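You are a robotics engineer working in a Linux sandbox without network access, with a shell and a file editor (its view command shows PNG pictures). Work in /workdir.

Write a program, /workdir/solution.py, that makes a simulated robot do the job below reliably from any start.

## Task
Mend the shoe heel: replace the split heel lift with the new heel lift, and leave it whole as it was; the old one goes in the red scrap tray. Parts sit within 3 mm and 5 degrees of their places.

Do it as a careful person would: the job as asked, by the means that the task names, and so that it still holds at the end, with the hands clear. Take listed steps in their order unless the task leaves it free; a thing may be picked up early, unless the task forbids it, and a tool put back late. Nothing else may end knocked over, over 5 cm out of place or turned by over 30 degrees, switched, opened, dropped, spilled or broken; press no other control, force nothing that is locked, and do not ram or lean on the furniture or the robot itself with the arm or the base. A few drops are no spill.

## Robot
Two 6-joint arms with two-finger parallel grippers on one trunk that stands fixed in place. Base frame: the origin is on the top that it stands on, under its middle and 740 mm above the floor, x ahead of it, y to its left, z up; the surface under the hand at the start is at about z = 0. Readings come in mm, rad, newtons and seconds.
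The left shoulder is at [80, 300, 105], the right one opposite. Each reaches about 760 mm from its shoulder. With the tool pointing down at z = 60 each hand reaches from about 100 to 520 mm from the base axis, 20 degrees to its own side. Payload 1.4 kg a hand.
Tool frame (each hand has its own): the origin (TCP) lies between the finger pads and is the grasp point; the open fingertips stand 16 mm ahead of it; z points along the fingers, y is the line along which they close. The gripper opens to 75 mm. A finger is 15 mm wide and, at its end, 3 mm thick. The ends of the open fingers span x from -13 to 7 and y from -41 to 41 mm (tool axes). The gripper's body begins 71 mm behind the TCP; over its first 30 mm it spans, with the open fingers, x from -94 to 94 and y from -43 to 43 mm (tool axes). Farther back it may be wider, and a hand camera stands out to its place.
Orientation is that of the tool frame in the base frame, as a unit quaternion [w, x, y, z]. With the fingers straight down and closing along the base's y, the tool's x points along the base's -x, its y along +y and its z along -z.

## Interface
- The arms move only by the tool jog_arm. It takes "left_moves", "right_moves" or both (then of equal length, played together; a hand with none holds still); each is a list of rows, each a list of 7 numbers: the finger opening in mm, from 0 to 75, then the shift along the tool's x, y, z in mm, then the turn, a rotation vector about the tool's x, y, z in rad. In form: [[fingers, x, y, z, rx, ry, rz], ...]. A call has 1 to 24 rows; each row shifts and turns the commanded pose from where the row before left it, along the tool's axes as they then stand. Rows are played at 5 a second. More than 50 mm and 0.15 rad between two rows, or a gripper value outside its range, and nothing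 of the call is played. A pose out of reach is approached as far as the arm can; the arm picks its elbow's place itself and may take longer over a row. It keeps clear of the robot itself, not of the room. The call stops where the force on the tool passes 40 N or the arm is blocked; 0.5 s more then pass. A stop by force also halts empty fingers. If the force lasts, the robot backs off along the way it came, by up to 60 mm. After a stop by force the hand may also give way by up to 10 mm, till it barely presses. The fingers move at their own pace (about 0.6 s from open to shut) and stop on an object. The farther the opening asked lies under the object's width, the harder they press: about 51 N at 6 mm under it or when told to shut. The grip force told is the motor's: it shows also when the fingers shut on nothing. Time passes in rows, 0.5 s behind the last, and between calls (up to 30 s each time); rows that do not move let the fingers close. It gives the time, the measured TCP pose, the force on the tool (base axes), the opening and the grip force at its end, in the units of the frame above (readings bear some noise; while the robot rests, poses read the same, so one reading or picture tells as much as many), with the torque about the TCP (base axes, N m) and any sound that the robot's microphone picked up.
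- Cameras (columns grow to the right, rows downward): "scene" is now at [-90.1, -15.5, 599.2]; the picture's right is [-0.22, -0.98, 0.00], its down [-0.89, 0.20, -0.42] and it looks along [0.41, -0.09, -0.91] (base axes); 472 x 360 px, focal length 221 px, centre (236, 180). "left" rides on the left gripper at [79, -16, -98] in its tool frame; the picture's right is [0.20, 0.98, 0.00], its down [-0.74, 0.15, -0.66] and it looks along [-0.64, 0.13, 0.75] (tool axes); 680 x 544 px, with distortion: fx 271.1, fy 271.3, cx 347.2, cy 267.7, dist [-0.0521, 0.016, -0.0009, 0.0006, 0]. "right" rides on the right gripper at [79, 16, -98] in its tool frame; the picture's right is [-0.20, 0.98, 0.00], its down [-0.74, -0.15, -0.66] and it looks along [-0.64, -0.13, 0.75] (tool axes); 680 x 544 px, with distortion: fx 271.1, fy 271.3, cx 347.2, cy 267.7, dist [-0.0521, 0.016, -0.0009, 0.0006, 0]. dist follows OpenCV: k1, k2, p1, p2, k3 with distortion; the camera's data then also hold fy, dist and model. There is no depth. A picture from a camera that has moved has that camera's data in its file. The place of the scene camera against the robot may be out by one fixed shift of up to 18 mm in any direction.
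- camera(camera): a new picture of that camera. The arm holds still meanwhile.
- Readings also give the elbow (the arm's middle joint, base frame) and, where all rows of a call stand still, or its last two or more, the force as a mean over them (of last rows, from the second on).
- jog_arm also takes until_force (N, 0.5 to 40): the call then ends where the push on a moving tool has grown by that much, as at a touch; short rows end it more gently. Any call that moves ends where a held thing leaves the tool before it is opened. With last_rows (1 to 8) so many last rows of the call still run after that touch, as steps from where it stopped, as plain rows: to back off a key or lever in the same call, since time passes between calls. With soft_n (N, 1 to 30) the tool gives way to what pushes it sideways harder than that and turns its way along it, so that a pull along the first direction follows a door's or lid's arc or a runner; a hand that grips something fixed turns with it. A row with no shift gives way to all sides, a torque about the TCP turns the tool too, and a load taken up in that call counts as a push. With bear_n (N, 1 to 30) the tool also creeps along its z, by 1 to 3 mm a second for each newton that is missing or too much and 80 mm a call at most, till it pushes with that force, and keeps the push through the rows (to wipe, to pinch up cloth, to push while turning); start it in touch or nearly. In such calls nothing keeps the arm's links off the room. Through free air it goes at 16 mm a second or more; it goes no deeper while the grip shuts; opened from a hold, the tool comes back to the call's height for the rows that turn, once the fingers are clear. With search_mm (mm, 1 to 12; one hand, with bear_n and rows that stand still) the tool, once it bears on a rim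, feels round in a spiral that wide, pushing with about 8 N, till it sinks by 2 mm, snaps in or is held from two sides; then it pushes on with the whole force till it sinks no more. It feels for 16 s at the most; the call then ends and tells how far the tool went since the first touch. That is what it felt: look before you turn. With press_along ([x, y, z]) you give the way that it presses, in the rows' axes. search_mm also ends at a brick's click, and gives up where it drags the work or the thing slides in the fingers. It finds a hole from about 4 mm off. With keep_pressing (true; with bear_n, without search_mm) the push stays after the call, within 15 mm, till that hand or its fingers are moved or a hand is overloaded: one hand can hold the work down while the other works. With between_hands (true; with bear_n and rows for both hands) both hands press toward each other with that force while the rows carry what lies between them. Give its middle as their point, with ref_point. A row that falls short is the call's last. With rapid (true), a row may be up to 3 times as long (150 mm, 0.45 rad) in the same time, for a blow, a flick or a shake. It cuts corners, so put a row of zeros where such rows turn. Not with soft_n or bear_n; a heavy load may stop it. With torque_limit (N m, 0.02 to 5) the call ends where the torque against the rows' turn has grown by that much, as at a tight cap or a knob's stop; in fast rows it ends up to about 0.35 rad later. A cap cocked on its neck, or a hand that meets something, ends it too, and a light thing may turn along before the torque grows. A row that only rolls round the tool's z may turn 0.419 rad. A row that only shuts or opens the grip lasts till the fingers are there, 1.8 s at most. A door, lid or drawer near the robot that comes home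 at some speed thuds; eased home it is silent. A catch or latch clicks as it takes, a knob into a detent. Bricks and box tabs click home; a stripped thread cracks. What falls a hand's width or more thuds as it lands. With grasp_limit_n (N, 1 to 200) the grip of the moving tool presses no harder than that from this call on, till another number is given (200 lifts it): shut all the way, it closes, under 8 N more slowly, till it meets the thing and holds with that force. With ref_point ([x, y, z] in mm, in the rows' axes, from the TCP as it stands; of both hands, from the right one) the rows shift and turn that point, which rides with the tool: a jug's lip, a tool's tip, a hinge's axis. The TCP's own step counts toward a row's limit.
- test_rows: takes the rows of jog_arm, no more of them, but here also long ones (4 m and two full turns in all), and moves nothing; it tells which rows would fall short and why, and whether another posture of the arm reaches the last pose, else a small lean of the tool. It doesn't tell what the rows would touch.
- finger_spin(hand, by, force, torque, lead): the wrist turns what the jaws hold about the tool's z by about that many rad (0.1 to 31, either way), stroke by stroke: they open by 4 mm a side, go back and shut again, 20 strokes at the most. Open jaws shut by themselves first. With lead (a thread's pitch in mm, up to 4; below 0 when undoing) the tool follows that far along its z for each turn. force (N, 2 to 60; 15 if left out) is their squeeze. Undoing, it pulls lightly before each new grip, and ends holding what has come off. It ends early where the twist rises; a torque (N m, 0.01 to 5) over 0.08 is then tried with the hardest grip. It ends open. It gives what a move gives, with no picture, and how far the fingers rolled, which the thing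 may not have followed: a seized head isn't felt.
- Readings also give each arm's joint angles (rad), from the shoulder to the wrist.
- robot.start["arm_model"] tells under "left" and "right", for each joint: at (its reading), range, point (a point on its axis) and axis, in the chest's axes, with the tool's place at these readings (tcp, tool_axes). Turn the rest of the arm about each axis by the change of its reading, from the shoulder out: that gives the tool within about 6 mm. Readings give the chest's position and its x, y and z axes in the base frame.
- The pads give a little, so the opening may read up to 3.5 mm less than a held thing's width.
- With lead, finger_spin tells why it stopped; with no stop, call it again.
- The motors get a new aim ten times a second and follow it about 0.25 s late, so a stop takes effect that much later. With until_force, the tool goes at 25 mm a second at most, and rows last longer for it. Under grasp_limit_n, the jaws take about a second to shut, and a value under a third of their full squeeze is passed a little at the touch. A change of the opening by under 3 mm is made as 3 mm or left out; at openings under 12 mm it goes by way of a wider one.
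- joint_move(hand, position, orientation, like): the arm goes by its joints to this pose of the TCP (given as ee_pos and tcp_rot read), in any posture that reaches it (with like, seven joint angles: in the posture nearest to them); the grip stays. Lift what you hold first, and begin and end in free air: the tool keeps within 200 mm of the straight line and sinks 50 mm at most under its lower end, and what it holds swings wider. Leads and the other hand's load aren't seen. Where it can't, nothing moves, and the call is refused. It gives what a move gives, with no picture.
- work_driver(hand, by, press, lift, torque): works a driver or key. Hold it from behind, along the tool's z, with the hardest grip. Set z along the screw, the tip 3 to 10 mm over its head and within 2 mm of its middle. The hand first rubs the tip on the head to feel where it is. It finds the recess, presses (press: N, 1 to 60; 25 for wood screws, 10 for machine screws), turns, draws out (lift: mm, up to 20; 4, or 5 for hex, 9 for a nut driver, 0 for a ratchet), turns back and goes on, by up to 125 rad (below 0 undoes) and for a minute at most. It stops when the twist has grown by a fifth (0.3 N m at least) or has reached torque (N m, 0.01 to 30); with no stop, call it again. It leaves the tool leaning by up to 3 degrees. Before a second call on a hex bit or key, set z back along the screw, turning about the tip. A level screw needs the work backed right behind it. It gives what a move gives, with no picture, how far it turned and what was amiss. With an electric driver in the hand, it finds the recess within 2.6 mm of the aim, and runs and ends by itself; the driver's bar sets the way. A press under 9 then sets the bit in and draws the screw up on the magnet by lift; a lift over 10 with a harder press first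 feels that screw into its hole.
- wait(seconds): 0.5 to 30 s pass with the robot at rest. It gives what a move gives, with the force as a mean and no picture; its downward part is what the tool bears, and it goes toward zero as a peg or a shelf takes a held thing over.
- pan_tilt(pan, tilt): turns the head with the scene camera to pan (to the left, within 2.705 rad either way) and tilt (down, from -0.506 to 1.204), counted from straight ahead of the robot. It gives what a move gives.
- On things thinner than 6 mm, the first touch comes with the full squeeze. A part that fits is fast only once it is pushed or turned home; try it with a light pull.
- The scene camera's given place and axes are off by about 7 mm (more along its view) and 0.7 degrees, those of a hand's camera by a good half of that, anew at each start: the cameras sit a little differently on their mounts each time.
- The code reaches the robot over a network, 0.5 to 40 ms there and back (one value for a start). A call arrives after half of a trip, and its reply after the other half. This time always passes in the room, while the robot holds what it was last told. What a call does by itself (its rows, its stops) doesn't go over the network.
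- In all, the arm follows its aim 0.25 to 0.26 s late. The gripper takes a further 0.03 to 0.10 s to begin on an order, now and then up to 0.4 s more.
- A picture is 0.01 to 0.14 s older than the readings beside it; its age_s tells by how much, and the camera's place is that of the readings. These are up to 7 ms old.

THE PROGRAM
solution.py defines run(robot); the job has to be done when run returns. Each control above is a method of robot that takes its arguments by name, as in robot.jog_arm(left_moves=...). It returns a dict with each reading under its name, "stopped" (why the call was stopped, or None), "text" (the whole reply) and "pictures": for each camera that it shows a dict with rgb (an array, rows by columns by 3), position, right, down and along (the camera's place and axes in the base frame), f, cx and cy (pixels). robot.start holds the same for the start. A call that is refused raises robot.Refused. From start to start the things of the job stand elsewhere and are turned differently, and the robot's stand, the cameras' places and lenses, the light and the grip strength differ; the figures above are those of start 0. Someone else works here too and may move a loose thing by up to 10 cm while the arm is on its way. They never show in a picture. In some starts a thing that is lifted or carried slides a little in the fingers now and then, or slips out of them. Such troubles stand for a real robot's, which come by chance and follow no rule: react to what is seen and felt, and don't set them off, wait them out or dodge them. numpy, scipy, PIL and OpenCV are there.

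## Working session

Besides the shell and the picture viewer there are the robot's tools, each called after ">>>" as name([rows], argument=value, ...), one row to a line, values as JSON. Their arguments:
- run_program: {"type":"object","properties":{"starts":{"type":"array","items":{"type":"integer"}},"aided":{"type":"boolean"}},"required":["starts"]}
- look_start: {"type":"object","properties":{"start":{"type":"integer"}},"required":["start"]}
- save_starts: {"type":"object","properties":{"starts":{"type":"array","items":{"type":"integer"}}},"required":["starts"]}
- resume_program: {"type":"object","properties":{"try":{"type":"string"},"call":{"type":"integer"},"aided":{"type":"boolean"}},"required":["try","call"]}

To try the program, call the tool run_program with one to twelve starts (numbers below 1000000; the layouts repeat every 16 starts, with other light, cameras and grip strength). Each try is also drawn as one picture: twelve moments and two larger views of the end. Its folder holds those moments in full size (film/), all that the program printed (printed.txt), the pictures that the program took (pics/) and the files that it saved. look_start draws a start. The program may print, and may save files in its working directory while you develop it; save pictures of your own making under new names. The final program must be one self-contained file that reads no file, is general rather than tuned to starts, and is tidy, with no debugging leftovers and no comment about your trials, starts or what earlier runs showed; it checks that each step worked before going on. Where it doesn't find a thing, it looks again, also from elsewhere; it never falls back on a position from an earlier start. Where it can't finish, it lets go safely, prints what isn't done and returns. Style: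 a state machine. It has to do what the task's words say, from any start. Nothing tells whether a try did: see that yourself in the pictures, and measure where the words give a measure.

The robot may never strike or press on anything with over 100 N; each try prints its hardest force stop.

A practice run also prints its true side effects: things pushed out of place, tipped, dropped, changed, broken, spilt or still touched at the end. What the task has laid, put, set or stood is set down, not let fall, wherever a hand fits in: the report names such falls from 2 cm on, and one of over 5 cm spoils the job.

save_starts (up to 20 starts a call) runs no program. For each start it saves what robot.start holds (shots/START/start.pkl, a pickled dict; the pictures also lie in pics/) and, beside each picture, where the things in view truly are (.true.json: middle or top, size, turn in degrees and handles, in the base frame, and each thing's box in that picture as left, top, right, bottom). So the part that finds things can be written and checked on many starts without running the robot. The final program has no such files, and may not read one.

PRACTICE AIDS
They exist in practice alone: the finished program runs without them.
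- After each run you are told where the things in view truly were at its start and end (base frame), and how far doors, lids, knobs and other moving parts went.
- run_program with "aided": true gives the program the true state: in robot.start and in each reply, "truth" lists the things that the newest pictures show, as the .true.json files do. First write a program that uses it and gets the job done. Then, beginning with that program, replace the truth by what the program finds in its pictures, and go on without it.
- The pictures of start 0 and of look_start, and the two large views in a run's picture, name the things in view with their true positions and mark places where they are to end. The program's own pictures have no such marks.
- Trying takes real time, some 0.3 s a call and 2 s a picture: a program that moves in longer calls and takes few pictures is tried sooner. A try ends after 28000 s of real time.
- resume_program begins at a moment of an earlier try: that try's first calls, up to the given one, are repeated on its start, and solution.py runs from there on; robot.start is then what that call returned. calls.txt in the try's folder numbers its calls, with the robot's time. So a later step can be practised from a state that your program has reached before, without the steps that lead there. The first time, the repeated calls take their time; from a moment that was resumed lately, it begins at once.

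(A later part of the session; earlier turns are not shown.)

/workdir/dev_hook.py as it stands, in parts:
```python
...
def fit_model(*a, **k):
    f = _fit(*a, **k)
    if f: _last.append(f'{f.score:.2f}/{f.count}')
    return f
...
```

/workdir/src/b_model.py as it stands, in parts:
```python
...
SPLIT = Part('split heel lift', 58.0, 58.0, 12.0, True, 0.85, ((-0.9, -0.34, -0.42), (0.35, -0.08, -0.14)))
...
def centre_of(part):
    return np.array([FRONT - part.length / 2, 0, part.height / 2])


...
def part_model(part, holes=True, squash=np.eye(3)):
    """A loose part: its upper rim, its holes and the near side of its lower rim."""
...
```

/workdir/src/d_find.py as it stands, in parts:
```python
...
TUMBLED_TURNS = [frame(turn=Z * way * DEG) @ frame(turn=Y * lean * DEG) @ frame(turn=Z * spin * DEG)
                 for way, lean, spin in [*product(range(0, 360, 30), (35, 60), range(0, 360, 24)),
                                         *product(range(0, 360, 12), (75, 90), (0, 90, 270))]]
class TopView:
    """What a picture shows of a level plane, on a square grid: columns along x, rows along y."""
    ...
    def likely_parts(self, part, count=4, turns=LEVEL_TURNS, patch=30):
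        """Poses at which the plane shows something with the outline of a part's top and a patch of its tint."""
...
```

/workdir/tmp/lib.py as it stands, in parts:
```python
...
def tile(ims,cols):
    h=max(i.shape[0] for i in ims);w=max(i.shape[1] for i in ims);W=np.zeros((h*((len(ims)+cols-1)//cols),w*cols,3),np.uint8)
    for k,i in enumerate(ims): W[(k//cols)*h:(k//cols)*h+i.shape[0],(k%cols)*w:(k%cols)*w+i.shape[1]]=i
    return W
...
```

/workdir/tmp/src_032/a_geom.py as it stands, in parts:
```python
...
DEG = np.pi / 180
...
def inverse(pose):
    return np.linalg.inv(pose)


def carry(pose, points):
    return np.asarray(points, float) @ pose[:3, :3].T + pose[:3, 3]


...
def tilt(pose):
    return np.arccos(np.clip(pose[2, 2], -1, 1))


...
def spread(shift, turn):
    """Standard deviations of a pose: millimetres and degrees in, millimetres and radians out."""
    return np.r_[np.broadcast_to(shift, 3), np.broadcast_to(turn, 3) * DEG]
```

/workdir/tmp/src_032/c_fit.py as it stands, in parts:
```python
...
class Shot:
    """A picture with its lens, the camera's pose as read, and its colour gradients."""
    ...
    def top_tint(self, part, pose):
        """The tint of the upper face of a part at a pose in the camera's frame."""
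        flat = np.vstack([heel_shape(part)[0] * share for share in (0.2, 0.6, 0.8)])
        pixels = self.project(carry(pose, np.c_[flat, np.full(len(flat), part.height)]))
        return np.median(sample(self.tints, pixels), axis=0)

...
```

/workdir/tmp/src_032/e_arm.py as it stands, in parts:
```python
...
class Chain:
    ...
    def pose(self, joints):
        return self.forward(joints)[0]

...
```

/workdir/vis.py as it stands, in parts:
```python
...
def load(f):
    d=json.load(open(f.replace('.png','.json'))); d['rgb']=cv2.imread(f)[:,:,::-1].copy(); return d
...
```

>>> resume_program(try="033_start99", call=79, aided=true)

```text
start 99: the program ran to its end; ended at 231 s after 30 calls; force stops 0; side effects: heel split was dropped, not set down; picture: runs/034_start99/film.png
truly, at the start (base frame, mm): new heel lift middle [187.0, 155.0, 6.0], turned -6.0 degrees; sound heel lift middle [250.0, 71.0, 120.0], turned -90.0 degrees; rubber heel tip middle [250.0, 70.0, 132.0], turned -90.0 degrees; split heel lift middle [250.0, 71.0, 108.0], turned -90.0 degrees; red scrap tray top [320.0, -300.0, 4.0], turned -90.0 degrees; red scrap tray middle [320.0, -300.0, 15.0], turned -90.0 degrees; narrow heel lift middle [312.0, 350.0, 22.0], turned 0.0 degrees; lift board middle [310.0, 300.0, 8.0], turned -90.0 degrees; leaflet middle [588.0, 236.0, 133.0], turned -81.0 degrees; mended loafer middle [578.0, -387.0, 44.0], turned -82.0 degrees; mended loafer middle [682.0, -373.0, 44.0], turned -82.0 degrees
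truly, at the end (base frame, mm): new heel lift middle [187.0, 155.0, 6.0], turned -6.0 degrees; sound heel lift middle [282.0, 175.0, 11.0], turned -74.0 degrees; rubber heel tip middle [306.0, 447.0, 6.0], turned 22.0 degrees; split heel lift middle [329.0, -98.0, 29.0], turned -47.0 degrees; red scrap tray top [320.0, -300.0, 4.0], turned -90.0 degrees; red scrap tray middle [320.0, -300.0, 15.0], turned -90.0 degrees; mended loafer middle [578.0, -387.0, 44.0], turned -82.0 degrees; mended loafer middle [682.0, -373.0, 44.0], turned -82.0 degrees; narrow heel lift middle [312.0, 350.0, 22.0], turned 0.0 degrees; lift board middle [310.0, 300.0, 8.0], turned -90.0 degrees
81 right [ 358. -140.    0.] 3.7 []
87 left [ 358. -140.    0.] 3.4 []
92 right [ 448. -140.    0.] 3.9 []
94 right [ 448. -140.    0.] 3.8 []
96 right [ 268. -140.    0.] 3.7 []
98 right [358. -50.   0.] 4.2 []
103 left [358. -50.   0.] 3.8 []
107 right [ 358. -230.    0.] 3.6 []
109 right [ 358. -230.    0.] 3.6 [(0.9, [522.0, -432.0, 18.0], 33)]
```

```bash
cd /workdir && head -4 runs/034_start99/calls.txt; tail -2 runs/034_start99/calls.txt; ls runs/034_start99/pics | tail -12; cat > tmp/t.py <<'EOF'
exec(open('tmp/lib.py').read())
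os.system('cp -n runs/033_start99/pics/000_* runs/034_start99/pics/')
fs=[f for f in sorted(glob.glob('runs/034_start99/pics/*.png')) if '/000' not in f][-9:]; ims=[]
for f in fs:
    hand=f.split('_')[-1][:-4]
    s=Shot(vis.load(f)); s.shade=1; c=np.array([329,-98,26.])
    view=TopView(s,c+[20,20,0],100,3.0); T=[t for t in TUMBLED_TURNS if t[:3,2]@view.ray<-0.4]
    G=view.likely_parts(SPLIT,3,T,15); out=[]
    for g in G:
        f_=fit_model(s,part_model(SPLIT),inverse(s.pose)@g,spread(10,20),8)
        if f_: p=s.pose@f_.pose; out.append(f'{f_.score:.2f} m{f_.marks:.2f} n{f_.count} {carry(p,centre_of(SPLIT)).round()} t{tilt(g)/DEG:.0f}>{tilt(p)/DEG:.0f} h{np.arctan2(p[1,2],p[0,2])/DEG:.0f} {s.top_tint(SPLIT,f_.pose)}')
    print(f[-14:],' | '.join(out))
    ims.append(cv2.resize(cv2.imread(f),None,fx=.66,fy=.66))
cv2.imwrite('tmp/v.png',tile(ims,3))
EOF
python3 - < tmp/t.py
```

```text
1 0.9 s joint_move
2 3.0 s jog_arm
3 3.9 s joint_move
4 5.6 s jog_arm
108 230.5 s jog_arm
109 230.5 s camera
118_right.json
118_right.png
121_right.json
121_right.png
123_right.json
123_right.png
130_left.json
130_left.png
135_right.json
135_right.png
138_right.json
138_right.png
/100_right.png 0.54 m0.22 n91 [313. -83.  15.] t90>75 h-152 [-0.73 -0.11 -0.19] | 0.63 m0.41 n85 [307. -54.  24.] t75>70 h-167 [-0.24 -0.2  -0.28] | 0.46 m0.18 n90 [328. -17.  16.] t35>32 h-3 [-0.87 -0.03 -0.05]
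s/108_left.png 0.58 m0.50 n93 [ 319. -142.   16.] t90>103 h117 [-0.76 -0.08 -0.16] | 0.38 m0.25 n44 [302. -27.  23.] t60>62 h1 [-0.9  -0.15 -0.26]
/115_right.png 0.49 m0.17 n87 [304. -56.  21.] t60>60 h-168 [-0.52 -0.15 -0.2 ] | 0.32 m0.42 n85 [293. -55.  24.] t60>58 h-155 [-1.59 -0.11 -0.18] | 0.46 m0.22 n90 [299.   4.  26.] t60>44 h-146 [-0.66 -0.2  -0.28]
/118_right.png 
/121_right.png 0.56 m0.17 n91 [325. -85.  19.] t60>39 h-154 [-0.72 -0.04 -0.1 ] | 0.61 m0.35 n92 [341. -55.  19.] t60>63 h176 [-0.41 -0.17 -0.26] | 0.55 m0.42 n85 [301. -28.  19.] t35>36 h1 [-0.47 -0.09 -0.16]
/123_right.png 0.62 m0.23 n82 [306.   8.  17.] t35>34 h-152 [-0.7  -0.23 -0.34] | 0.68 m0.15 n82 [328. -95.  33.] t90>91 h-46 [-0.68 -0.09 -0.15] | 0.52 m0.13 n82 [290. -69.  16.] t35>35 h-162 [-0.62 -0.09 -0.16]
s/130_left.png 0.35 m0.04 n85 [290. -26.  26.] t75>75 h5 [-1.15 -0.1  -0.16] | 0.58 m0.43 n89 [ 324. -148.   27.] t90>96 h132 [-0.5  -0.12 -0.18] | 0.60 m0.46 n89 [ 307. -163.   22.] t90>89 h128 [-0.71 -0.07 -0.14]
/135_right.png 0.46 m0.13 n91 [317. -71.  16.] t75>76 h-34 [-0.73 -0.06 -0.11] | 0.53 m0.31 n84 [287.  -5.  28.] t35>26 h-34 [-0.68 -0.2  -0.29] | 0.52 m0.19 n85 [344. -23.  14.] t35>40 h-173 [-0.68 -0.05 -0.11]
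/138_right.png 
```

View /workdir/tmp/v.png

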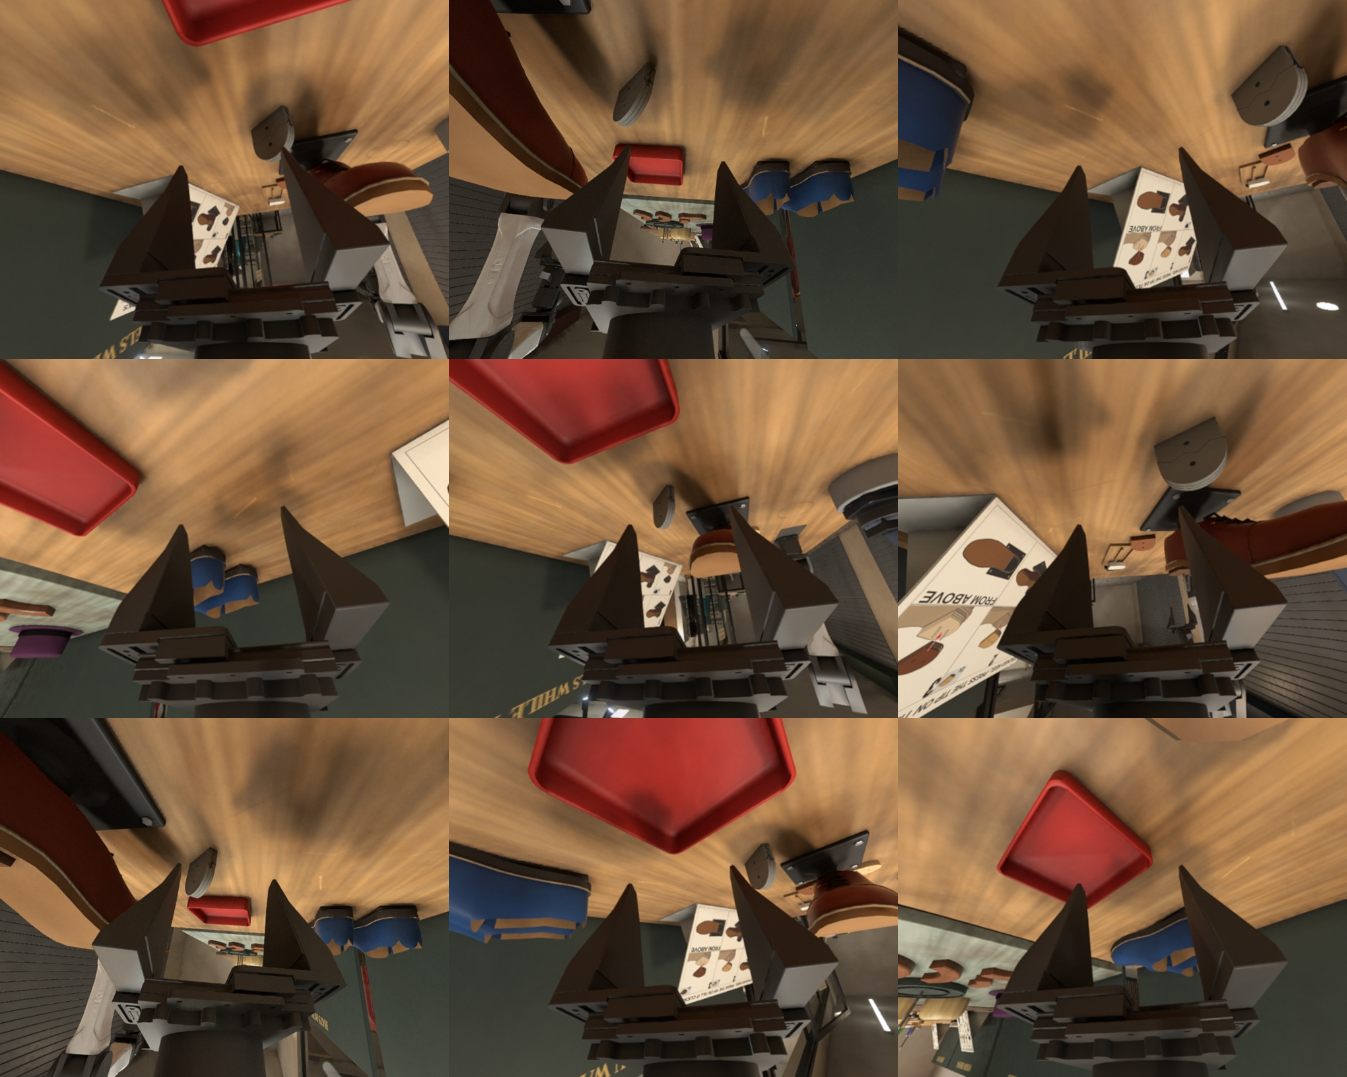

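```bash
cd /workdir && ls && wc -l src/*.py && diff -rq src tmp/src_032; diff -u tmp/src_032/d_find.py src/d_find.py | head -300
```

```text
ba.py
ba2.py
ba3.py
build.sh
col.py
data
dev_head.py
dev_hook.py
kin.py
lg.sh
lg2.sh
mont.py
pics
resume.sh
runs
shots
solution.py
src
start0
tmp
vis.py
   95 src/a_geom.py
  225 src/b_model.py
  200 src/c_fit.py
  135 src/d_find.py
  215 src/e_arm.py
  285 src/f_hand.py
  515 src/g_job.py
 1670 total
Files src/b_model.py and tmp/src_032/b_model.py differ
Files src/d_find.py and tmp/src_032/d_find.py differ
Files src/f_hand.py and tmp/src_032/f_hand.py differ
Files src/g_job.py and tmp/src_032/g_job.py differ
--- tmp/src_032/d_find.py	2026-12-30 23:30:37.485662095 +0000
+++ src/d_find.py	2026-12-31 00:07:58.981794667 +0000
@@ -1,11 +1,17 @@
 # ---------------------------------------------------------------- finding things in pictures
 
+LEVEL_TURNS = [frame(turn=Z * angle * DEG) for angle in range(0, 360, 15)]
+TUMBLED_TURNS = [frame(turn=Z * way * DEG) @ frame(turn=Y * lean * DEG) @ frame(turn=Z * spin * DEG)
+                 for way, lean, spin in [*product(range(0, 360, 30), (35, 60), range(0, 360, 24)),
+                                         *product(range(0, 360, 12), (75, 90), (0, 90, 270))]]
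+
+
 class TopView:
     """What a picture shows of a level plane, on a square grid: columns along x, rows along y."""
 
     def __init__(self, shot, centre, half, cell):
         line = np.arange(-half, half + cell / 2, cell)
-        self.cell, self.shade = cell, shot.shade
+        self.cell, self.shade, self.ray = cell, shot.shade, unit(centre - shot.pose[:3, 3])
         self.places = np.stack(np.meshgrid(line, line, [0.0]), axis=-1)[:, :, 0] + centre
         pixels = shot.project(carry(inverse(shot.pose), self.places))
         self.open = shot.is_open(pixels)
@@ -15,26 +21,29 @@
         self.contrast = np.sqrt(xx + yy)
         self.grain = [np.float32(self.open) * value / (xx + yy + 0.04 ** 2) for value in (xx - yy, 2 * xy)]
 
-    def likely_parts(self, part, count=4):
-        """Level poses at which the plane shows something with the outline and tint of a part's top."""
-        flat, normals = heel_shape(part)
-        reach, turns, votes = int(45 / self.cell), np.arange(24) * 15 * DEG, []
-        for turn in turns:
-            cells = np.round(flat @ frame(turn=Z * turn)[:2, :2].T / self.cell).astype(int) + reach
-            doubled = 2 * (np.arctan2(normals[:, 1], normals[:, 0]) + turn)
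-            vote = 0
-            for grain, weights in zip(self.grain, (np.cos(doubled), np.sin(doubled))):
-                stencil = np.zeros((2 * reach + 1, 2 * reach + 1), np.float32)
-                np.add.at(stencil, (cells[:, 1], cells[:, 0]), weights / len(flat))
-                vote = vote + cv2.filter2D(grain, -1, stencil, borderType=cv2.BORDER_CONSTANT)
-            votes.append(vote)
-        inner = cv2.blur(self.tints, (int(30 / self.cell),) * 2)
-        merit = np.max(votes, axis=0) * self.open / (1 + tint_error(inner, part, self.shade) ** 6)
+    def votes(self, part, turn):
+        """How well the edges round each place match the outline of a part's top that is turned so."""
+        rim, reach, total = edge_rows(heel_shape(part), 0.0), int(60 / self.cell), 0
+        points, tangents = (carry(turn, rows) for rows in (rim[:, 0:3], rim[:, 3:6]))
+        points, tangents = (rows - np.outer(rows[:, 2], self.ray / self.ray[2]) for rows in (points, tangents))
+        cells = np.clip(np.round(points / self.cell).astype(int) + reach, 0, 2 * reach)
+        doubled = 2 * np.arctan2(-tangents[:, 0], tangents[:, 1])
+        for grain, weights in zip(self.grain, (np.cos(doubled), np.sin(doubled))):
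+            stencil = np.zeros((2 * reach + 1, 2 * reach + 1), np.float32)
+            np.add.at(stencil, (cells[:, 1], cells[:, 0]), weights / len(rim))
+            total = total + cv2.filter2D(grain, -1, stencil, borderType=cv2.BORDER_CONSTANT)
+        return total
+
+    def likely_parts(self, part, count=4, turns=LEVEL_TURNS, patch=30):
+        """Poses at which the plane shows something with the outline of a part's top and a patch of its tint."""
+        votes = np.array([self.votes(part, turn) for turn in turns])
+        inner = cv2.blur(self.tints, (int(patch / self.cell),) * 2)
+        merit = votes.max(axis=0) * self.open / (1 + tint_error(inner, part, self.shade) ** 6)
         window = np.ones((int(30 / self.cell),) * 2)
         rows, columns = np.nonzero((merit == cv2.dilate(merit, window)) & (merit > 0.15))
-        order = np.argsort(-merit[rows, columns])[:count]
-        way = turns[np.argmax(votes, axis=0)]
-        return [frame(self.places[at] - Z * part.height, Z * way[at]) for at in zip(rows[order], columns[order])]
+        order, best = np.argsort(-merit[rows, columns])[:count], votes.argmax(axis=0)
+        return [frame(self.places[at]) @ turns[best[at]] @ frame(-Z * part.height)
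+                for at in zip(rows[order], columns[order])]
 
     def tray(self):
         """The pose at which the tray covers the most red and the least else, or None."""
@@ -80,17 +89,37 @@
     return (np.abs(2 * tints - low - high) / (high - low)).max(axis=-1)
 
 
-def sight_parts(shot, part, centre, half, coarse=False):
-    """Where a picture shows a part with its underside near a place: scores and poses, the best first."""
-    view, found = TopView(shot, centre + Z * part.height, half, 3.0 if coarse else 2.0), []
-    sigma = spread([6, 6, 4], [3, 3, 10]) if coarse else spread(8, 10)
-    for guess in view.likely_parts(part):
-        fit = fit_model(shot, part_model(part, not coarse), inverse(shot.pose) @ guess, sigma, 4 if coarse else 8)
-        if fit and fit.marks > 0.68 and tint_error(shot.top_tint(part, fit.pose), part, shot.shade) < 1:
-            found.append((fit.score, shot.pose @ fit.pose))
+def sightings(shot, part, fits):
+    """Scores and poses of the fits that show a part's holes and tint, the best first."""
+    found = [(fit.score, shot.pose @ fit.pose) for fit in fits
+             if fit and fit.marks > 0.68 and tint_error(shot.top_tint(part, fit.pose), part, shot.shade) < 1]
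     return sorted(found, key=lambda pair: -pair[0])
 
 
+def sight_parts(shot, part, centre, half, coarse=False):
+    """Where a picture shows a part lying with its underside near a place."""
+    view, model = TopView(shot, centre + Z * part.height, half, 3.0 if coarse else 2.0), part_model(part, not coarse)
+    sigma, reach = (spread([6, 6, 4], [3, 3, 10]), 4) if coarse else (spread(8, 10), 8)
+    return sightings(shot, part, (fit_model(shot, model, inverse(shot.pose) @ guess, sigma, reach)
+                                  for guess in view.likely_parts(part)))
+
+
+def sight_tumbled(shot, part, centre, half):
+    """Where a picture clearly shows a part that leans or stands on its edge near a place."""
+    guesses = []
+    for x, y in product(np.linspace(-0.6, 0.6, 3) * half, repeat=2):
+        view = TopView(shot, centre + [x, y, 26], 0.6 * half, 3.0)
+        guesses += view.likely_parts(part, 3, [turn for turn in TUMBLED_TURNS if turn[:3, 2] @ view.ray < -0.4], 15)
+    fits = (fit_model(shot, part_model(part), inverse(shot.pose) @ guess, spread(10, 20), 8) for guess in guesses)
+    return [(score, pose) for score, pose in sightings(shot, part, (fit for fit in fits if fit and fit.count > 50))
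+            if score > 0.86 and -10 < carry(pose, outline_of(part))[:, 2].min() - centre[2] < 25]
+
+
+def shows_holes(shot, part, pose):
+    fit = fit_model(shot, part_model(part._replace(holes=True)), inverse(shot.pose) @ pose, spread(2, 2), 3)
+    return fit is not None and fit.marks > 0.6
+
+
 def sight_stand(shot, stack, centre, half, coarse=False):
     """The best fit of the stand, begun wherever the top of its stack seems to be."""
     top, height = stack[-1] if stack else SEAT, height_of(stack)
```

```bash
cd /workdir && cat src/g_job.py
```

```text
# ---------------------------------------------------------------- the job

WORKPLACE = np.array([280.0, 0.0, 0.0])
HEAD_VIEWS = [((0.3, 1.15), (-0.3, 1.15)), ((0.45, 1.05), (-0.1, 1.05)), ((0.15, 1.2), (-0.55, 1.1))]
ENOUGH_ROOM, DRAG, MOST_DRAGS = 10.0, 70.0, 3
OVER_PINS = frame([0.8, 0.3, PIN_TOP + 2.5])
MOST_REPEATS, MOST_STEPS = 5, 120  # of one and the same failure, and of steps in all

Grip = namedtuple('Grip', 'merit room hand turn pose')
# How a hand camera looks at a place: distances, turns and pitches (degrees) to try, and what it looks for.
View = namedtuple('View', 'distances turns pitches sight')
CLOSE_VIEW = View((200, 260), (0, 35, -35, 70, -70, 100, -100), (5, 20, -10, 35), sight_parts)
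WIDE_VIEW = CLOSE_VIEW._replace(distances=(270, 230))
SLANT_VIEWS = [View((220, 260), tuple(side * turn for turn in (45, 30, 60, 75, 15)), (28, 20, 12), sight_tumbled) for side in (1, -1)]


class Job:
    """The state machine: each state does one step, checks it and returns the next state."""

    def __init__(self, robot):
        self.robot, self.world = robot, World()
        self.left, self.right = self.hands = [Hand(robot, side, self.world) for side in ('left', 'right')]
        self.pressed = self.clicked = False
        self.tried = Counter()
        self.head_views = cycle(HEAD_VIEWS)

    def run(self):
        state, steps, failures = self.survey, 0, Counter()
        while state and steps < MOST_STEPS and max(failures.values(), default=0) < MOST_REPEATS:
            steps += 1
            try:
                state = state()
            except (Trouble, self.robot.Refused) as trouble:
                print(f'{state.__name__}: {trouble}')
                failures[str(trouble)] += 1
                state = self.recover
        if state:
            self.give_up()

    # ---- what is to be done

    def holder(self):
        return next((hand for hand in self.hands if hand.held), None)

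    def owner(self, part):
        """The hand that brings a part to where it belongs."""
        return self.right if part == SPLIT else self.left

    def due(self):
        """The part whose turn it is."""
        stack = self.world.stack
        if stack != MENDED[:len(stack)]:
            return stack[-1]
        if not self.world.scrapped:
            return SPLIT
        return MENDED[len(stack)] if len(stack) < len(MENDED) else None

    def wanted(self):
        """The part to deal with now: one that is lost, one that has fallen in the way, or the one that is due."""
        world, due = self.world, self.due()
        in_the_way = [part for part in world.lying if world.on_shoe(part) or world.covers(part, due)]
        return [*world.lost, *in_the_way, due][0]

    def use(self, hand):
        for other in self.hands:
            if other is not hand:
                other.rest()
        return hand

    def seat_for(self, hand, layer):
        return hand.stand @ frame(Z * height_of(self.world.stack[:layer]))

    def tray_pose(self, hand, in_hand):
        """A pose for the old lift in the tray at which the hand can hold it, or None."""
        points = gripper_points(hand.side, SPLIT.width)
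        way = hand.chain.bearing(self.world.tray[:3, 3]) + np.pi - heading(inverse(in_hand))
        for turn in np.array([0, 45, -45, 90, -90]) * DEG:
            pose = frame(self.world.tray[:3, 3] + Z * TRAY_FLOOR, Z * (way + turn)) @ frame(-centre_of(SPLIT) * X)
            if hand.room_at(pose @ inverse(in_hand), points) > 10:
                return pose
        return None

    def can_deliver(self, hand, part, in_hand, spare=0.0):
        """Whether a hand that holds a part like this can put it where it belongs."""
        if part == SPLIT:
            return self.tray_pose(hand, in_hand) is not None
        grip = inverse(in_hand)
        return (hand is self.left and finger_room(in_hand) > -1 and -5 * DEG < np.arcsin(grip[0, 2]) < 32 * DEG
                and abs(wrapped(heading(grip) - np.pi)) < 20 * DEG
                and all(hand.chain.solve(raised(hand.stand @ grip, height)) is not None
                        for height in (0, PIN_TOP + 18 + spare)))

    def grips_for(self, hand, part, pose, direct=False):
        """Ways to grip a lying part, the best first: room round the hand counts, and not having to regrip."""
        points, grips = gripper_points(hand.side, WIDE), []
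        for turn in (0,) if direct else (0, 180, 90, -90):
            for pitch in (15, 20, 25) if direct else (15, 20, 10, 25, 5, 30, 0, -10, -20):
                grip = grip_on(part, turn * DEG, pitch * DEG)
                room = hand.room_at(pose @ grip, points, part)
                if room > 2:
                    delivers = room > ENOUGH_ROOM and self.can_deliver(hand, part, inverse(grip), 15)
                    merit = min(room, 14) + 7 * delivers + 5 * (hand is self.owner(part)) - 0.1 * abs(pitch - 15)
                    merit -= 2 * (turn % 180 != 0) + 5 * self.tried[part, hand.side, turn]
                    if delivers or not direct:
                        grips.append(Grip(merit, room, hand, turn, grip))
        return sorted(grips, key=lambda grip: -grip.merit)

    def drags_for(self, part, pose):
        """Ways to drag a lying part away from what cramps it: merit, hand, its pose on the part, and the way."""
        for angle in np.arange(12) * 30 * DEG:
            way = frame(turn=Z * angle)[:3, 0]
            touch = carry(pose, centre_of(part) + Z * part.height / 2) + 12 * way
            blocks = self.left.obstacles(part)
            track = [clearance((touch + share * DRAG * way) * [1, 1, 0] + 3 * Z, blocks) for share in (0, 0.3, 0.6, 1)]
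            if min(track[1:]) < min(track[0] + 5, 35):
                continue
            openness = min(clearance(touch + DRAG * way + 60 * Z, blocks), 100)
            for hand in self.hands:
                points = gripper_points(hand.side, 0.0)
                for turn in np.arange(-120, 121, 30) * DEG:
                    for pitch in (-20, -5, 10, 25):
                        tool = touch_on(touch, hand.chain.bearing(touch) + turn, pitch * DEG)
                        room = hand.room_at(tool, points, part)
                        if room > 5 and hand.room_at(frame(DRAG * way) @ tool, points, part) > 5:
                            merit = min(room, 20) + 0.3 * openness - 0.05 * abs(pitch - 10) - abs(turn)
                            yield merit, hand, inverse(pose) @ tool, way

    def scene_shots(self):
        """Head pictures of the left and the right side with the arms out of the way, each time from another angle."""
        for hand in self.hands:
            hand.rest()
        shots = []
        for pan, dip in next(self.head_views):
            self.robot.pan_tilt(pan=pan, tilt=dip)
            shots.append(Shot(self.robot.camera(camera='scene')['pictures']['scene']))
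        return shots

    # ---- states

    def survey(self):
        """Find the stand, the tray, the leaflet and the new lift."""
        for hand in self.hands:
            if not hand.calibrate(self.robot.start['pictures'][hand.side]):
                hand.rest()
                hand.calibrate(self.robot.camera(camera=hand.side)['pictures'][hand.side])
            if not hand.resting:
                hand.glide(hand.around(280, hand.chain.bearing(hand.tool[:3, 3]), 185, 15 * DEG), 30)
        shots = self.scene_shots()
        stands = [(sight_stand(shot, WORN, WORKPLACE, 400, True), shot) for shot in shots]
        stands = [level(shot.pose @ fit.pose, SEAT_Z) for fit, shot in stands if scores(fit, 0.82)]
        tray = sight_tray(shots[::-1], WORKPLACE, 600)
        if not stands or tray is None:
            raise Trouble('the shoe or the tray is not in sight')
        self.left.stand = self.right.stand = stands[0]
        self.world.tray = tray
        self.world.fixed += filter(None, [TopView(shots[0], WORKPLACE + 250 * X, 600, 5).leaflet()])
        found = sight_parts(shots[0], NEW, WORKPLACE, 450, True)
        if found and found[0][0] > 0.9:
            self.world.lying[NEW] = found[0][1]
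        return self.choose

    def choose(self):
        hand, part = self.holder(), self.wanted()
        if self.world.tray is None:
            return self.survey
        if hand:
            if hand.held != part or not self.can_deliver(hand, part, hand.in_hand):
                return self.park
            return self.scrap if part == SPLIT else self.put_on
        if part is None:
            return self.finish if self.clicked else self.take_off if self.pressed else self.press_home
        if part in self.world.stack:
            return self.take_off
        return self.pick_up if part in self.world.lying else self.search

    def take_off(self):
        """Grip the top part of the heel by its sides and draw it off the pins."""
        stack = self.world.stack
        part, layer = stack[-1], len(stack) - 1
        hand = self.use(self.owner(part))
        turn = 0.0 if hand is self.left else np.pi
        grips = [grip_on(part, turn, pitch * DEG, STACK_GRIP_ROOM[part]) for pitch in (15, 18, 21, 24, 27, 30)]
        grip = next((grip for grip in grips
                     if hand.chain.solve(raised(self.seat_for(hand, layer) @ grip, 50)) is not None), grips[-1])

        def goal(first=False):
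            self.check_heel(hand, whole=first, search=first)
            return self.seat_for(hand, layer) @ grip

        hand.grip(WIDE)
        hand.travel(hand.over(self.seat_for(hand, layer) @ grip, 195))
        hand.glide(raised(goal(first=True), 22))
        self.home_in(hand, goal, [3.0, 2.0, 1.3])
        hand.at_heel = hand.chain.offset, hand.stand
        hand.close_on(part, self.seat_for(hand, layer))
        start = hand.tool
        clear = PIN_TOP - height_of(stack[:layer]) + 8
        for pull in (clear + 8, clear + 30, clear + 55):
            hand.glide(hand.above(start, pull), 6, free=False)
            if hand.tool[2, 3] - start[2, 3] > clear:
                break
        else:
            raise Trouble(f'the {part.name} does not come off')
        stack.pop()
        self.pressed = self.clicked = False
        hand.glide(hand.over(start, 190))
        self.check_heel(hand)
        return self.choose

    def check_heel(self, hand, measure=True, **how):
        if not hand.see_stand(hand.look(measure), self.world.stack, **how):
            raise Trouble('the heel does not look as it should')

    def home_in(self, hand, goal, within):
        """Come down on a goal that is measured anew each time, until the hand is close enough to it."""
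        target = goal()
        for attempt in range(8):
            hand.approach(target)
            target = goal()
            miss = np.abs((hand.tool - target)[:3, 3] @ hand.stand[:3, :3]) / within
            if max(*miss, size(gap(hand.tool, target), 9, 2 * DEG)) < 1 + max(attempt - 2, 0) * 0.25:
                return
        raise Trouble('the hand does not get close enough')

    def park(self):
        """Set the held part down on bare table, turned so that it can be taken from there to where it belongs."""
        hand = self.use(self.holder())
        part, owner = hand.held, self.owner(hand.held)
        outward = (65, 95, 35, 0, -30) if hand is owner else (-45, -70, -25)
        for bearing in np.array(outward) * DEG * hand.outward:
            hand.travel(hand.around(280 if hand is owner else 340, bearing, 185, 15 * DEG))
            view = TopView(hand.look(), hand.tool[:3, 3] * [1, 1, 0], 200, 2.0)
            room, places = view.room()[::6, ::6].ravel(), view.places[::6, ::6].reshape(-1, 3)
            merit = np.minimum(room, 62) - 0.05 * np.linalg.norm(places - hand.tool[:3, 3] * [1, 1, 0], axis=1)
            for place in [places[k] for k in np.argsort(-merit) if room[k] > 50][:40]:
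                for turn in np.array([0, 30, -30, 60, -60, 90, -90]) * DEG:
                    pose = frame(place, Z * (owner.chain.bearing(place) + turn))
                    tool = pose @ inverse(hand.in_hand)
                    if (hand.room_at(tool, gripper_points(hand.side, WIDE)) > 20
                            and self.grips_for(owner, part, pose, direct=True)):
                        hand.set_down(pose)
                        return self.choose
        raise Trouble(f'there is no room to set the {part.name} down')

    def scrap(self):
        """Lay the split lift in the tray."""
        hand = self.use(self.holder())
        for attempt in range(3):
            above = hand.over(self.tray_pose(hand, hand.in_hand) @ inverse(hand.in_hand), 170)
            hand.travel(above)
            tray = sight_tray([hand.look()], self.world.tray[:3, 3], 260)
            if tray is None:
                tray = sight_tray(self.scene_shots()[::-1], WORKPLACE, 600)
                self.world.tray = self.world.tray if tray is None else tray
                raise Trouble('the tray is not where it was')
            moved, self.world.tray = np.linalg.norm(tray[:3, 3] - self.world.tray[:3, 3]), tray
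            if not self.can_deliver(hand, SPLIT, hand.in_hand):
                return self.choose
            if moved < 25:
                break
        hand.set_down(self.tray_pose(hand, hand.in_hand), SPLIT.width + 10)
        hand.glide(hand.over(hand.tool, 130))
        hand.grip(WIDE)
        self.confirm(hand, hand.look(), SPLIT)
        if not self.world.accept_scrap():
            raise Trouble('the split lift does not lie flat in the tray')
        return self.choose

    def note(self, hand, shot, part, pose):
        """Take note of where a picture shows a part, on the pins or lying loose, and of the tray if it is near."""
        world, tray = self.world, sight_tray([shot], pose[:3, 3], 200)
        world.lost.pop(part, None)
        if tray is not None and np.linalg.norm((tray - pose)[:2, 3]) < 90:
            world.tray = tray
        if size(gap(self.seat_for(hand, len(world.stack)), pose), 4, 7 * DEG) < 1:
            world.stack.append(part)
        else:
            world.lying[part] = pose

    def confirm(self, hand, shot, part):
        """Check that a part lies where the hand has left it; if not, it is lost."""
        seen = hand.see_part(shot, part, self.world.doubt(part))
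        if seen is None:
            raise Trouble(f'the {part.name} is not where it was put')
        self.note(hand, shot, part, seen)

    def leads(self, part):
        """Places and ways to look for a part: where it was last, where the head sees it, all round, and on edge."""
        stand, last = self.left.stand, self.world.lost.get(part)
        upon = carry(stand, [[0, 0, PIN_TOP - 6], [0, 0, height_of(self.world.stack)], [75, 0, 0], [150, 0, 25]])
        beside = carry(raised(stand, -SEAT_Z), [[20, 90, 0], [-70, 70, 0], [140, 90, 0], [20, -90, 0], [-90, 0, 0]])
        near = [] if last is None else [last * (X + Y) + 90 * way for way in (0 * X, X, -X, Y, -Y)]
        if last is not None:
            yield from ((place, CLOSE_VIEW) for place in upon if np.linalg.norm((place - last)[:2]) < 60)
            yield near[0], CLOSE_VIEW
        found = [(score, pose[:3, 3]) for shot in self.scene_shots()
                 for score, pose in sight_parts(shot, part, WORKPLACE, 500, True)
                 if clearance(pose[:3, 3], self.world.fixed) > 35]
        found.sort(key=lambda pair: -pair[0])
        clear = [place for score, place in found if score > 0.9][:2]
        vague = [place for score, place in found if 0.75 < score <= 0.9][:3]
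        yield from ((place, CLOSE_VIEW) for place in (*clear, *near, *beside, *vague, *upon))
        hands = sorted(self.hands, key=lambda hand: hand is not self.owner(part))
        all_round = [hand.around(radius, hand.outward * bearing * DEG, 0, 0)[:3, 3]
                     for hand, radius, bearing in product(hands, (220, 380), (-60, -20, 20, 60, 100))]
        yield from ((place, WIDE_VIEW) for place in all_round)
        yield from product((*near, *beside, *all_round), SLANT_VIEWS)

    def search(self):
        """Look for the wanted part until a hand's camera shows it."""
        part = self.wanted()
        if not self.track_down(part, self.leads(part)):
            raise Trouble(f'the {part.name} is nowhere to be seen')
        return self.choose

    def track_down(self, part, leads):
        """Look at places, and closer at whatever resembles a part there; tells whether it was found."""
        seen = []
        for lead in leads:
            pending = [lead]
            while pending:
                place, view = pending.pop(0)
                if any(way is view and np.linalg.norm((place - other) / [40, 40, 10]) < 1 for other, way in seen):
                    continue
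                seen.append((place, view))
                hand, shot = self.inspect(part, place, view)
                for score, pose in view.sight(shot, part, place, 170) if hand else ():
                    centred = np.linalg.norm((pose[:3, 3] - place)[:2]) < 45
                    if score < part.clarity or not self.world.is_vacant(pose):
                        continue
                    if centred or score > 0.9:
                        self.note(hand, shot, part, pose)
                        return True
                    pending.append((pose[:3, 3] * (X + Y) if view in SLANT_VIEWS else pose[:3, 3], view if view in SLANT_VIEWS else CLOSE_VIEW))
        return False

    def inspect(self, part, place, view):
        """The handier hand that can see a place, and its picture."""
        def detour(hand):
            return np.linalg.norm(place - hand.chain.foot) - 150 * (hand is self.owner(part))

        for hand in sorted(self.hands, key=detour):
            try:
                viewpoint = hand.viewpoint(place, view)
                self.use(hand).travel(viewpoint)
            except NoWay:
                continue
            except Trouble as trouble:
                print(f'inspect: {trouble}')
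                self.recover()
                continue
            shot = hand.look()
            hand.see_stand(shot, self.world.stack, whole=True)
            return hand, shot
        return None, None

    def locate(self, hand, part):
        """Measure anew where a part lies that the hand is coming down on."""
        shot, last = hand.look(), self.world.lying[part]
        pose = hand.see_part(shot, part, last)
        if pose is None:
            found = [pose for score, pose in sight_parts(shot, part, last[:3, 3], 50) if score > part.clarity]
            if not found or size(gap(found[0], last), 30, 15 * DEG) > 1:
                raise Trouble(f'the {part.name} is not where it was')
            pose = found[0]
        self.world.lying[part] = pose
        return pose

    def pick_up(self):
        """Look at the wanted part where it lies, and grip it."""
        part, lying = self.wanted(), self.world.lying
        if not self.track_down(part, [(self.world.doubt(part)[:3, 3], CLOSE_VIEW)]) or part not in lying:
            return self.choose
        grips = [grip for hand in self.hands for grip in self.grips_for(hand, part, lying[part])]
        grip = max(grips, key=lambda grip: grip.merit, default=None)
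        cramped = grip is None or grip.room < ENOUGH_ROOM or grip.merit < 5
        if cramped and part == SPLIT and self.world.accept_scrap():
            return self.choose
        if cramped and not self.world.on_shoe(part) and self.tried[part, 'drag'] < MOST_DRAGS:
            return self.draw_out
        if grip is None:
            raise Trouble(f'no hand can get at the {part.name}')
        hand = self.use(grip.hand)
        self.tried[part, hand.side, grip.turn] += 1
        hand.travel(hand.above(lying[part] @ grip.pose, 48))
        hand.glide(raised(self.locate(hand, part) @ grip.pose, 18))
        self.home_in(hand, lambda: self.locate(hand, part) @ grip.pose, [2.5, 2.5, 2.0])
        hand.close_on(part, lying[part])
        self.tried.clear()
        del lying[part]
        hand.glide(hand.above(hand.tool, 40))
        hand.look()
        return self.choose

    def draw_out(self):
        """Lay the shut fingers on a part that lies too cramped for a grip, and drag it into the open."""
        part, lying = self.wanted(), self.world.lying
        self.tried[part, 'drag'] += 1
        _, hand, touch, way = max(self.drags_for(part, lying[part]), key=lambda drag: drag[0], default=[None] * 4)
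        if hand is None:
            self.tried[part, 'drag'] = MOST_DRAGS
            return self.choose
        self.use(hand).grip(0.0)
        hand.travel(raised(lying[part] @ touch, 45))
        hand.approach(raised(self.locate(hand, part) @ touch, 6))
        hand.touch_down(20)
        hand.bear_down([way * DRAG / 12] * 12, 5)
        hand.glide(hand.over(hand.tool, 130), free=False)
        hand.grip(WIDE)
        lying[part] = frame(DRAG * way) @ lying[part]
        return self.choose

    def over_heel(self, hand, place):
        """Bring the left hand high over the heel, where it knows its way from taking the parts off."""
        hand.chain.offset, hand.stand = hand.at_heel
        self.use(hand).travel(hand.over(hand.stand @ place, 195))
        self.check_heel(hand)

    def put_on(self):
        """Bring the held part's holes over the pins and push it down on to the stack."""
        hand, stack = self.left, self.world.stack
        part = hand.held

        def goal():
            self.check_heel(hand)
            return hand.stand @ OVER_PINS @ inverse(hand.in_hand)

        def height():
            hand.see_stand(hand.look(measure=False), stack)
            return gap(hand.stand, hand.tool @ hand.in_hand)[2]

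        self.over_heel(hand, inverse(hand.in_hand))
        if not self.can_deliver(hand, part, hand.in_hand):
            return self.choose
        self.home_in(hand, goal, [1.0, 1.0, 1.8])
        hand.sounds = ''
        hand.push_down(12, 1.5)
        above = height()
        if above > ON_PINS:
            hand.bear_down(np.zeros((2, 3)), 10, search_mm=4)
            above = height()
        if above > ON_PINS:
            raise Trouble(f'the {part.name} missed the pins')
        hand.push_down(max(above - height_of(stack), 0) + 8)
        if height() > height_of(stack) + 2.5:
            hand.press(15)
        self.clicked = part == TIP and 'snap' in hand.sounds
        hand.let_go()
        shot = hand.look()
        hand.see_stand(shot, stack + [part])
        self.confirm(hand, shot, part)
        return self.choose

    def press_home(self):
        """Press on the middle of the tip with shut fingers until it clicks."""
        hand, touch = self.left, touch_on(Z * (height_of(MENDED) + 8), 0.0, 15 * DEG)

        def goal():
            self.check_heel(hand)
            return hand.stand @ touch

        self.over_heel(hand, touch)
        self.home_in(hand, goal, [2.0, 1.5, 3.0])
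        hand.grip(0.0)
        hand.sounds = ''
        hand.touch_down(20)
        hand.press(32)
        self.pressed, self.clicked = True, 'snap' in hand.sounds
        hand.glide(hand.over(hand.tool, 195), free=False)
        hand.grip(WIDE)
        if not self.clicked:
            raise Trouble('the tip did not click')
        return self.choose

    def recover(self):
        """Get the hands up and free after a step that failed."""
        for hand in self.hands:
            if not hand.resting:
                hand.relax()
                if hand.held in self.world.stack:
                    hand.held = None
                if not hand.held:
                    hand.grip(WIDE)
                hand.glide(hand.over(hand.tool, min(hand.tool[2, 3] + 45, 195)), free=False)
        return self.choose

    def finish(self):
        """Look the heel over once more and take the hands away."""
        self.over_heel(self.left, grip_on(TIP, 0.0, 15 * DEG))
        for hand in self.hands:
            hand.rest()
        print('The heel is mended and the split lift lies in the tray.')

    def give_up(self):
        """Set down what is held, take the hands away and tell what is left to do."""
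        for step in (self.recover, self.park, self.lay_down, self.recover, self.left.rest, self.right.rest):
            if self.holder() or step not in (self.park, self.lay_down):
                with suppress(Trouble, self.robot.Refused):
                    step()
        stack = self.world.stack
        done = {'take the split lift off the heel': SPLIT not in stack,
                'lay the split lift in the tray': self.world.scrapped,
                **{f'put the {part.name} on': stack[:k + 1] == MENDED[:k + 1] for k, part in enumerate(MENDED)},
                'press the tip home': self.clicked, 'check the mended heel': False}
        print('Not done: ' + '; '.join(step for step, is_done in done.items() if not is_done) + '.')

    def lay_down(self):
        """Lower what is held just where the hand is, and let go."""
        hand = self.holder()
        hand.touch_down(250)
        hand.let_go()


def run(robot):
    Job(robot).run()
```

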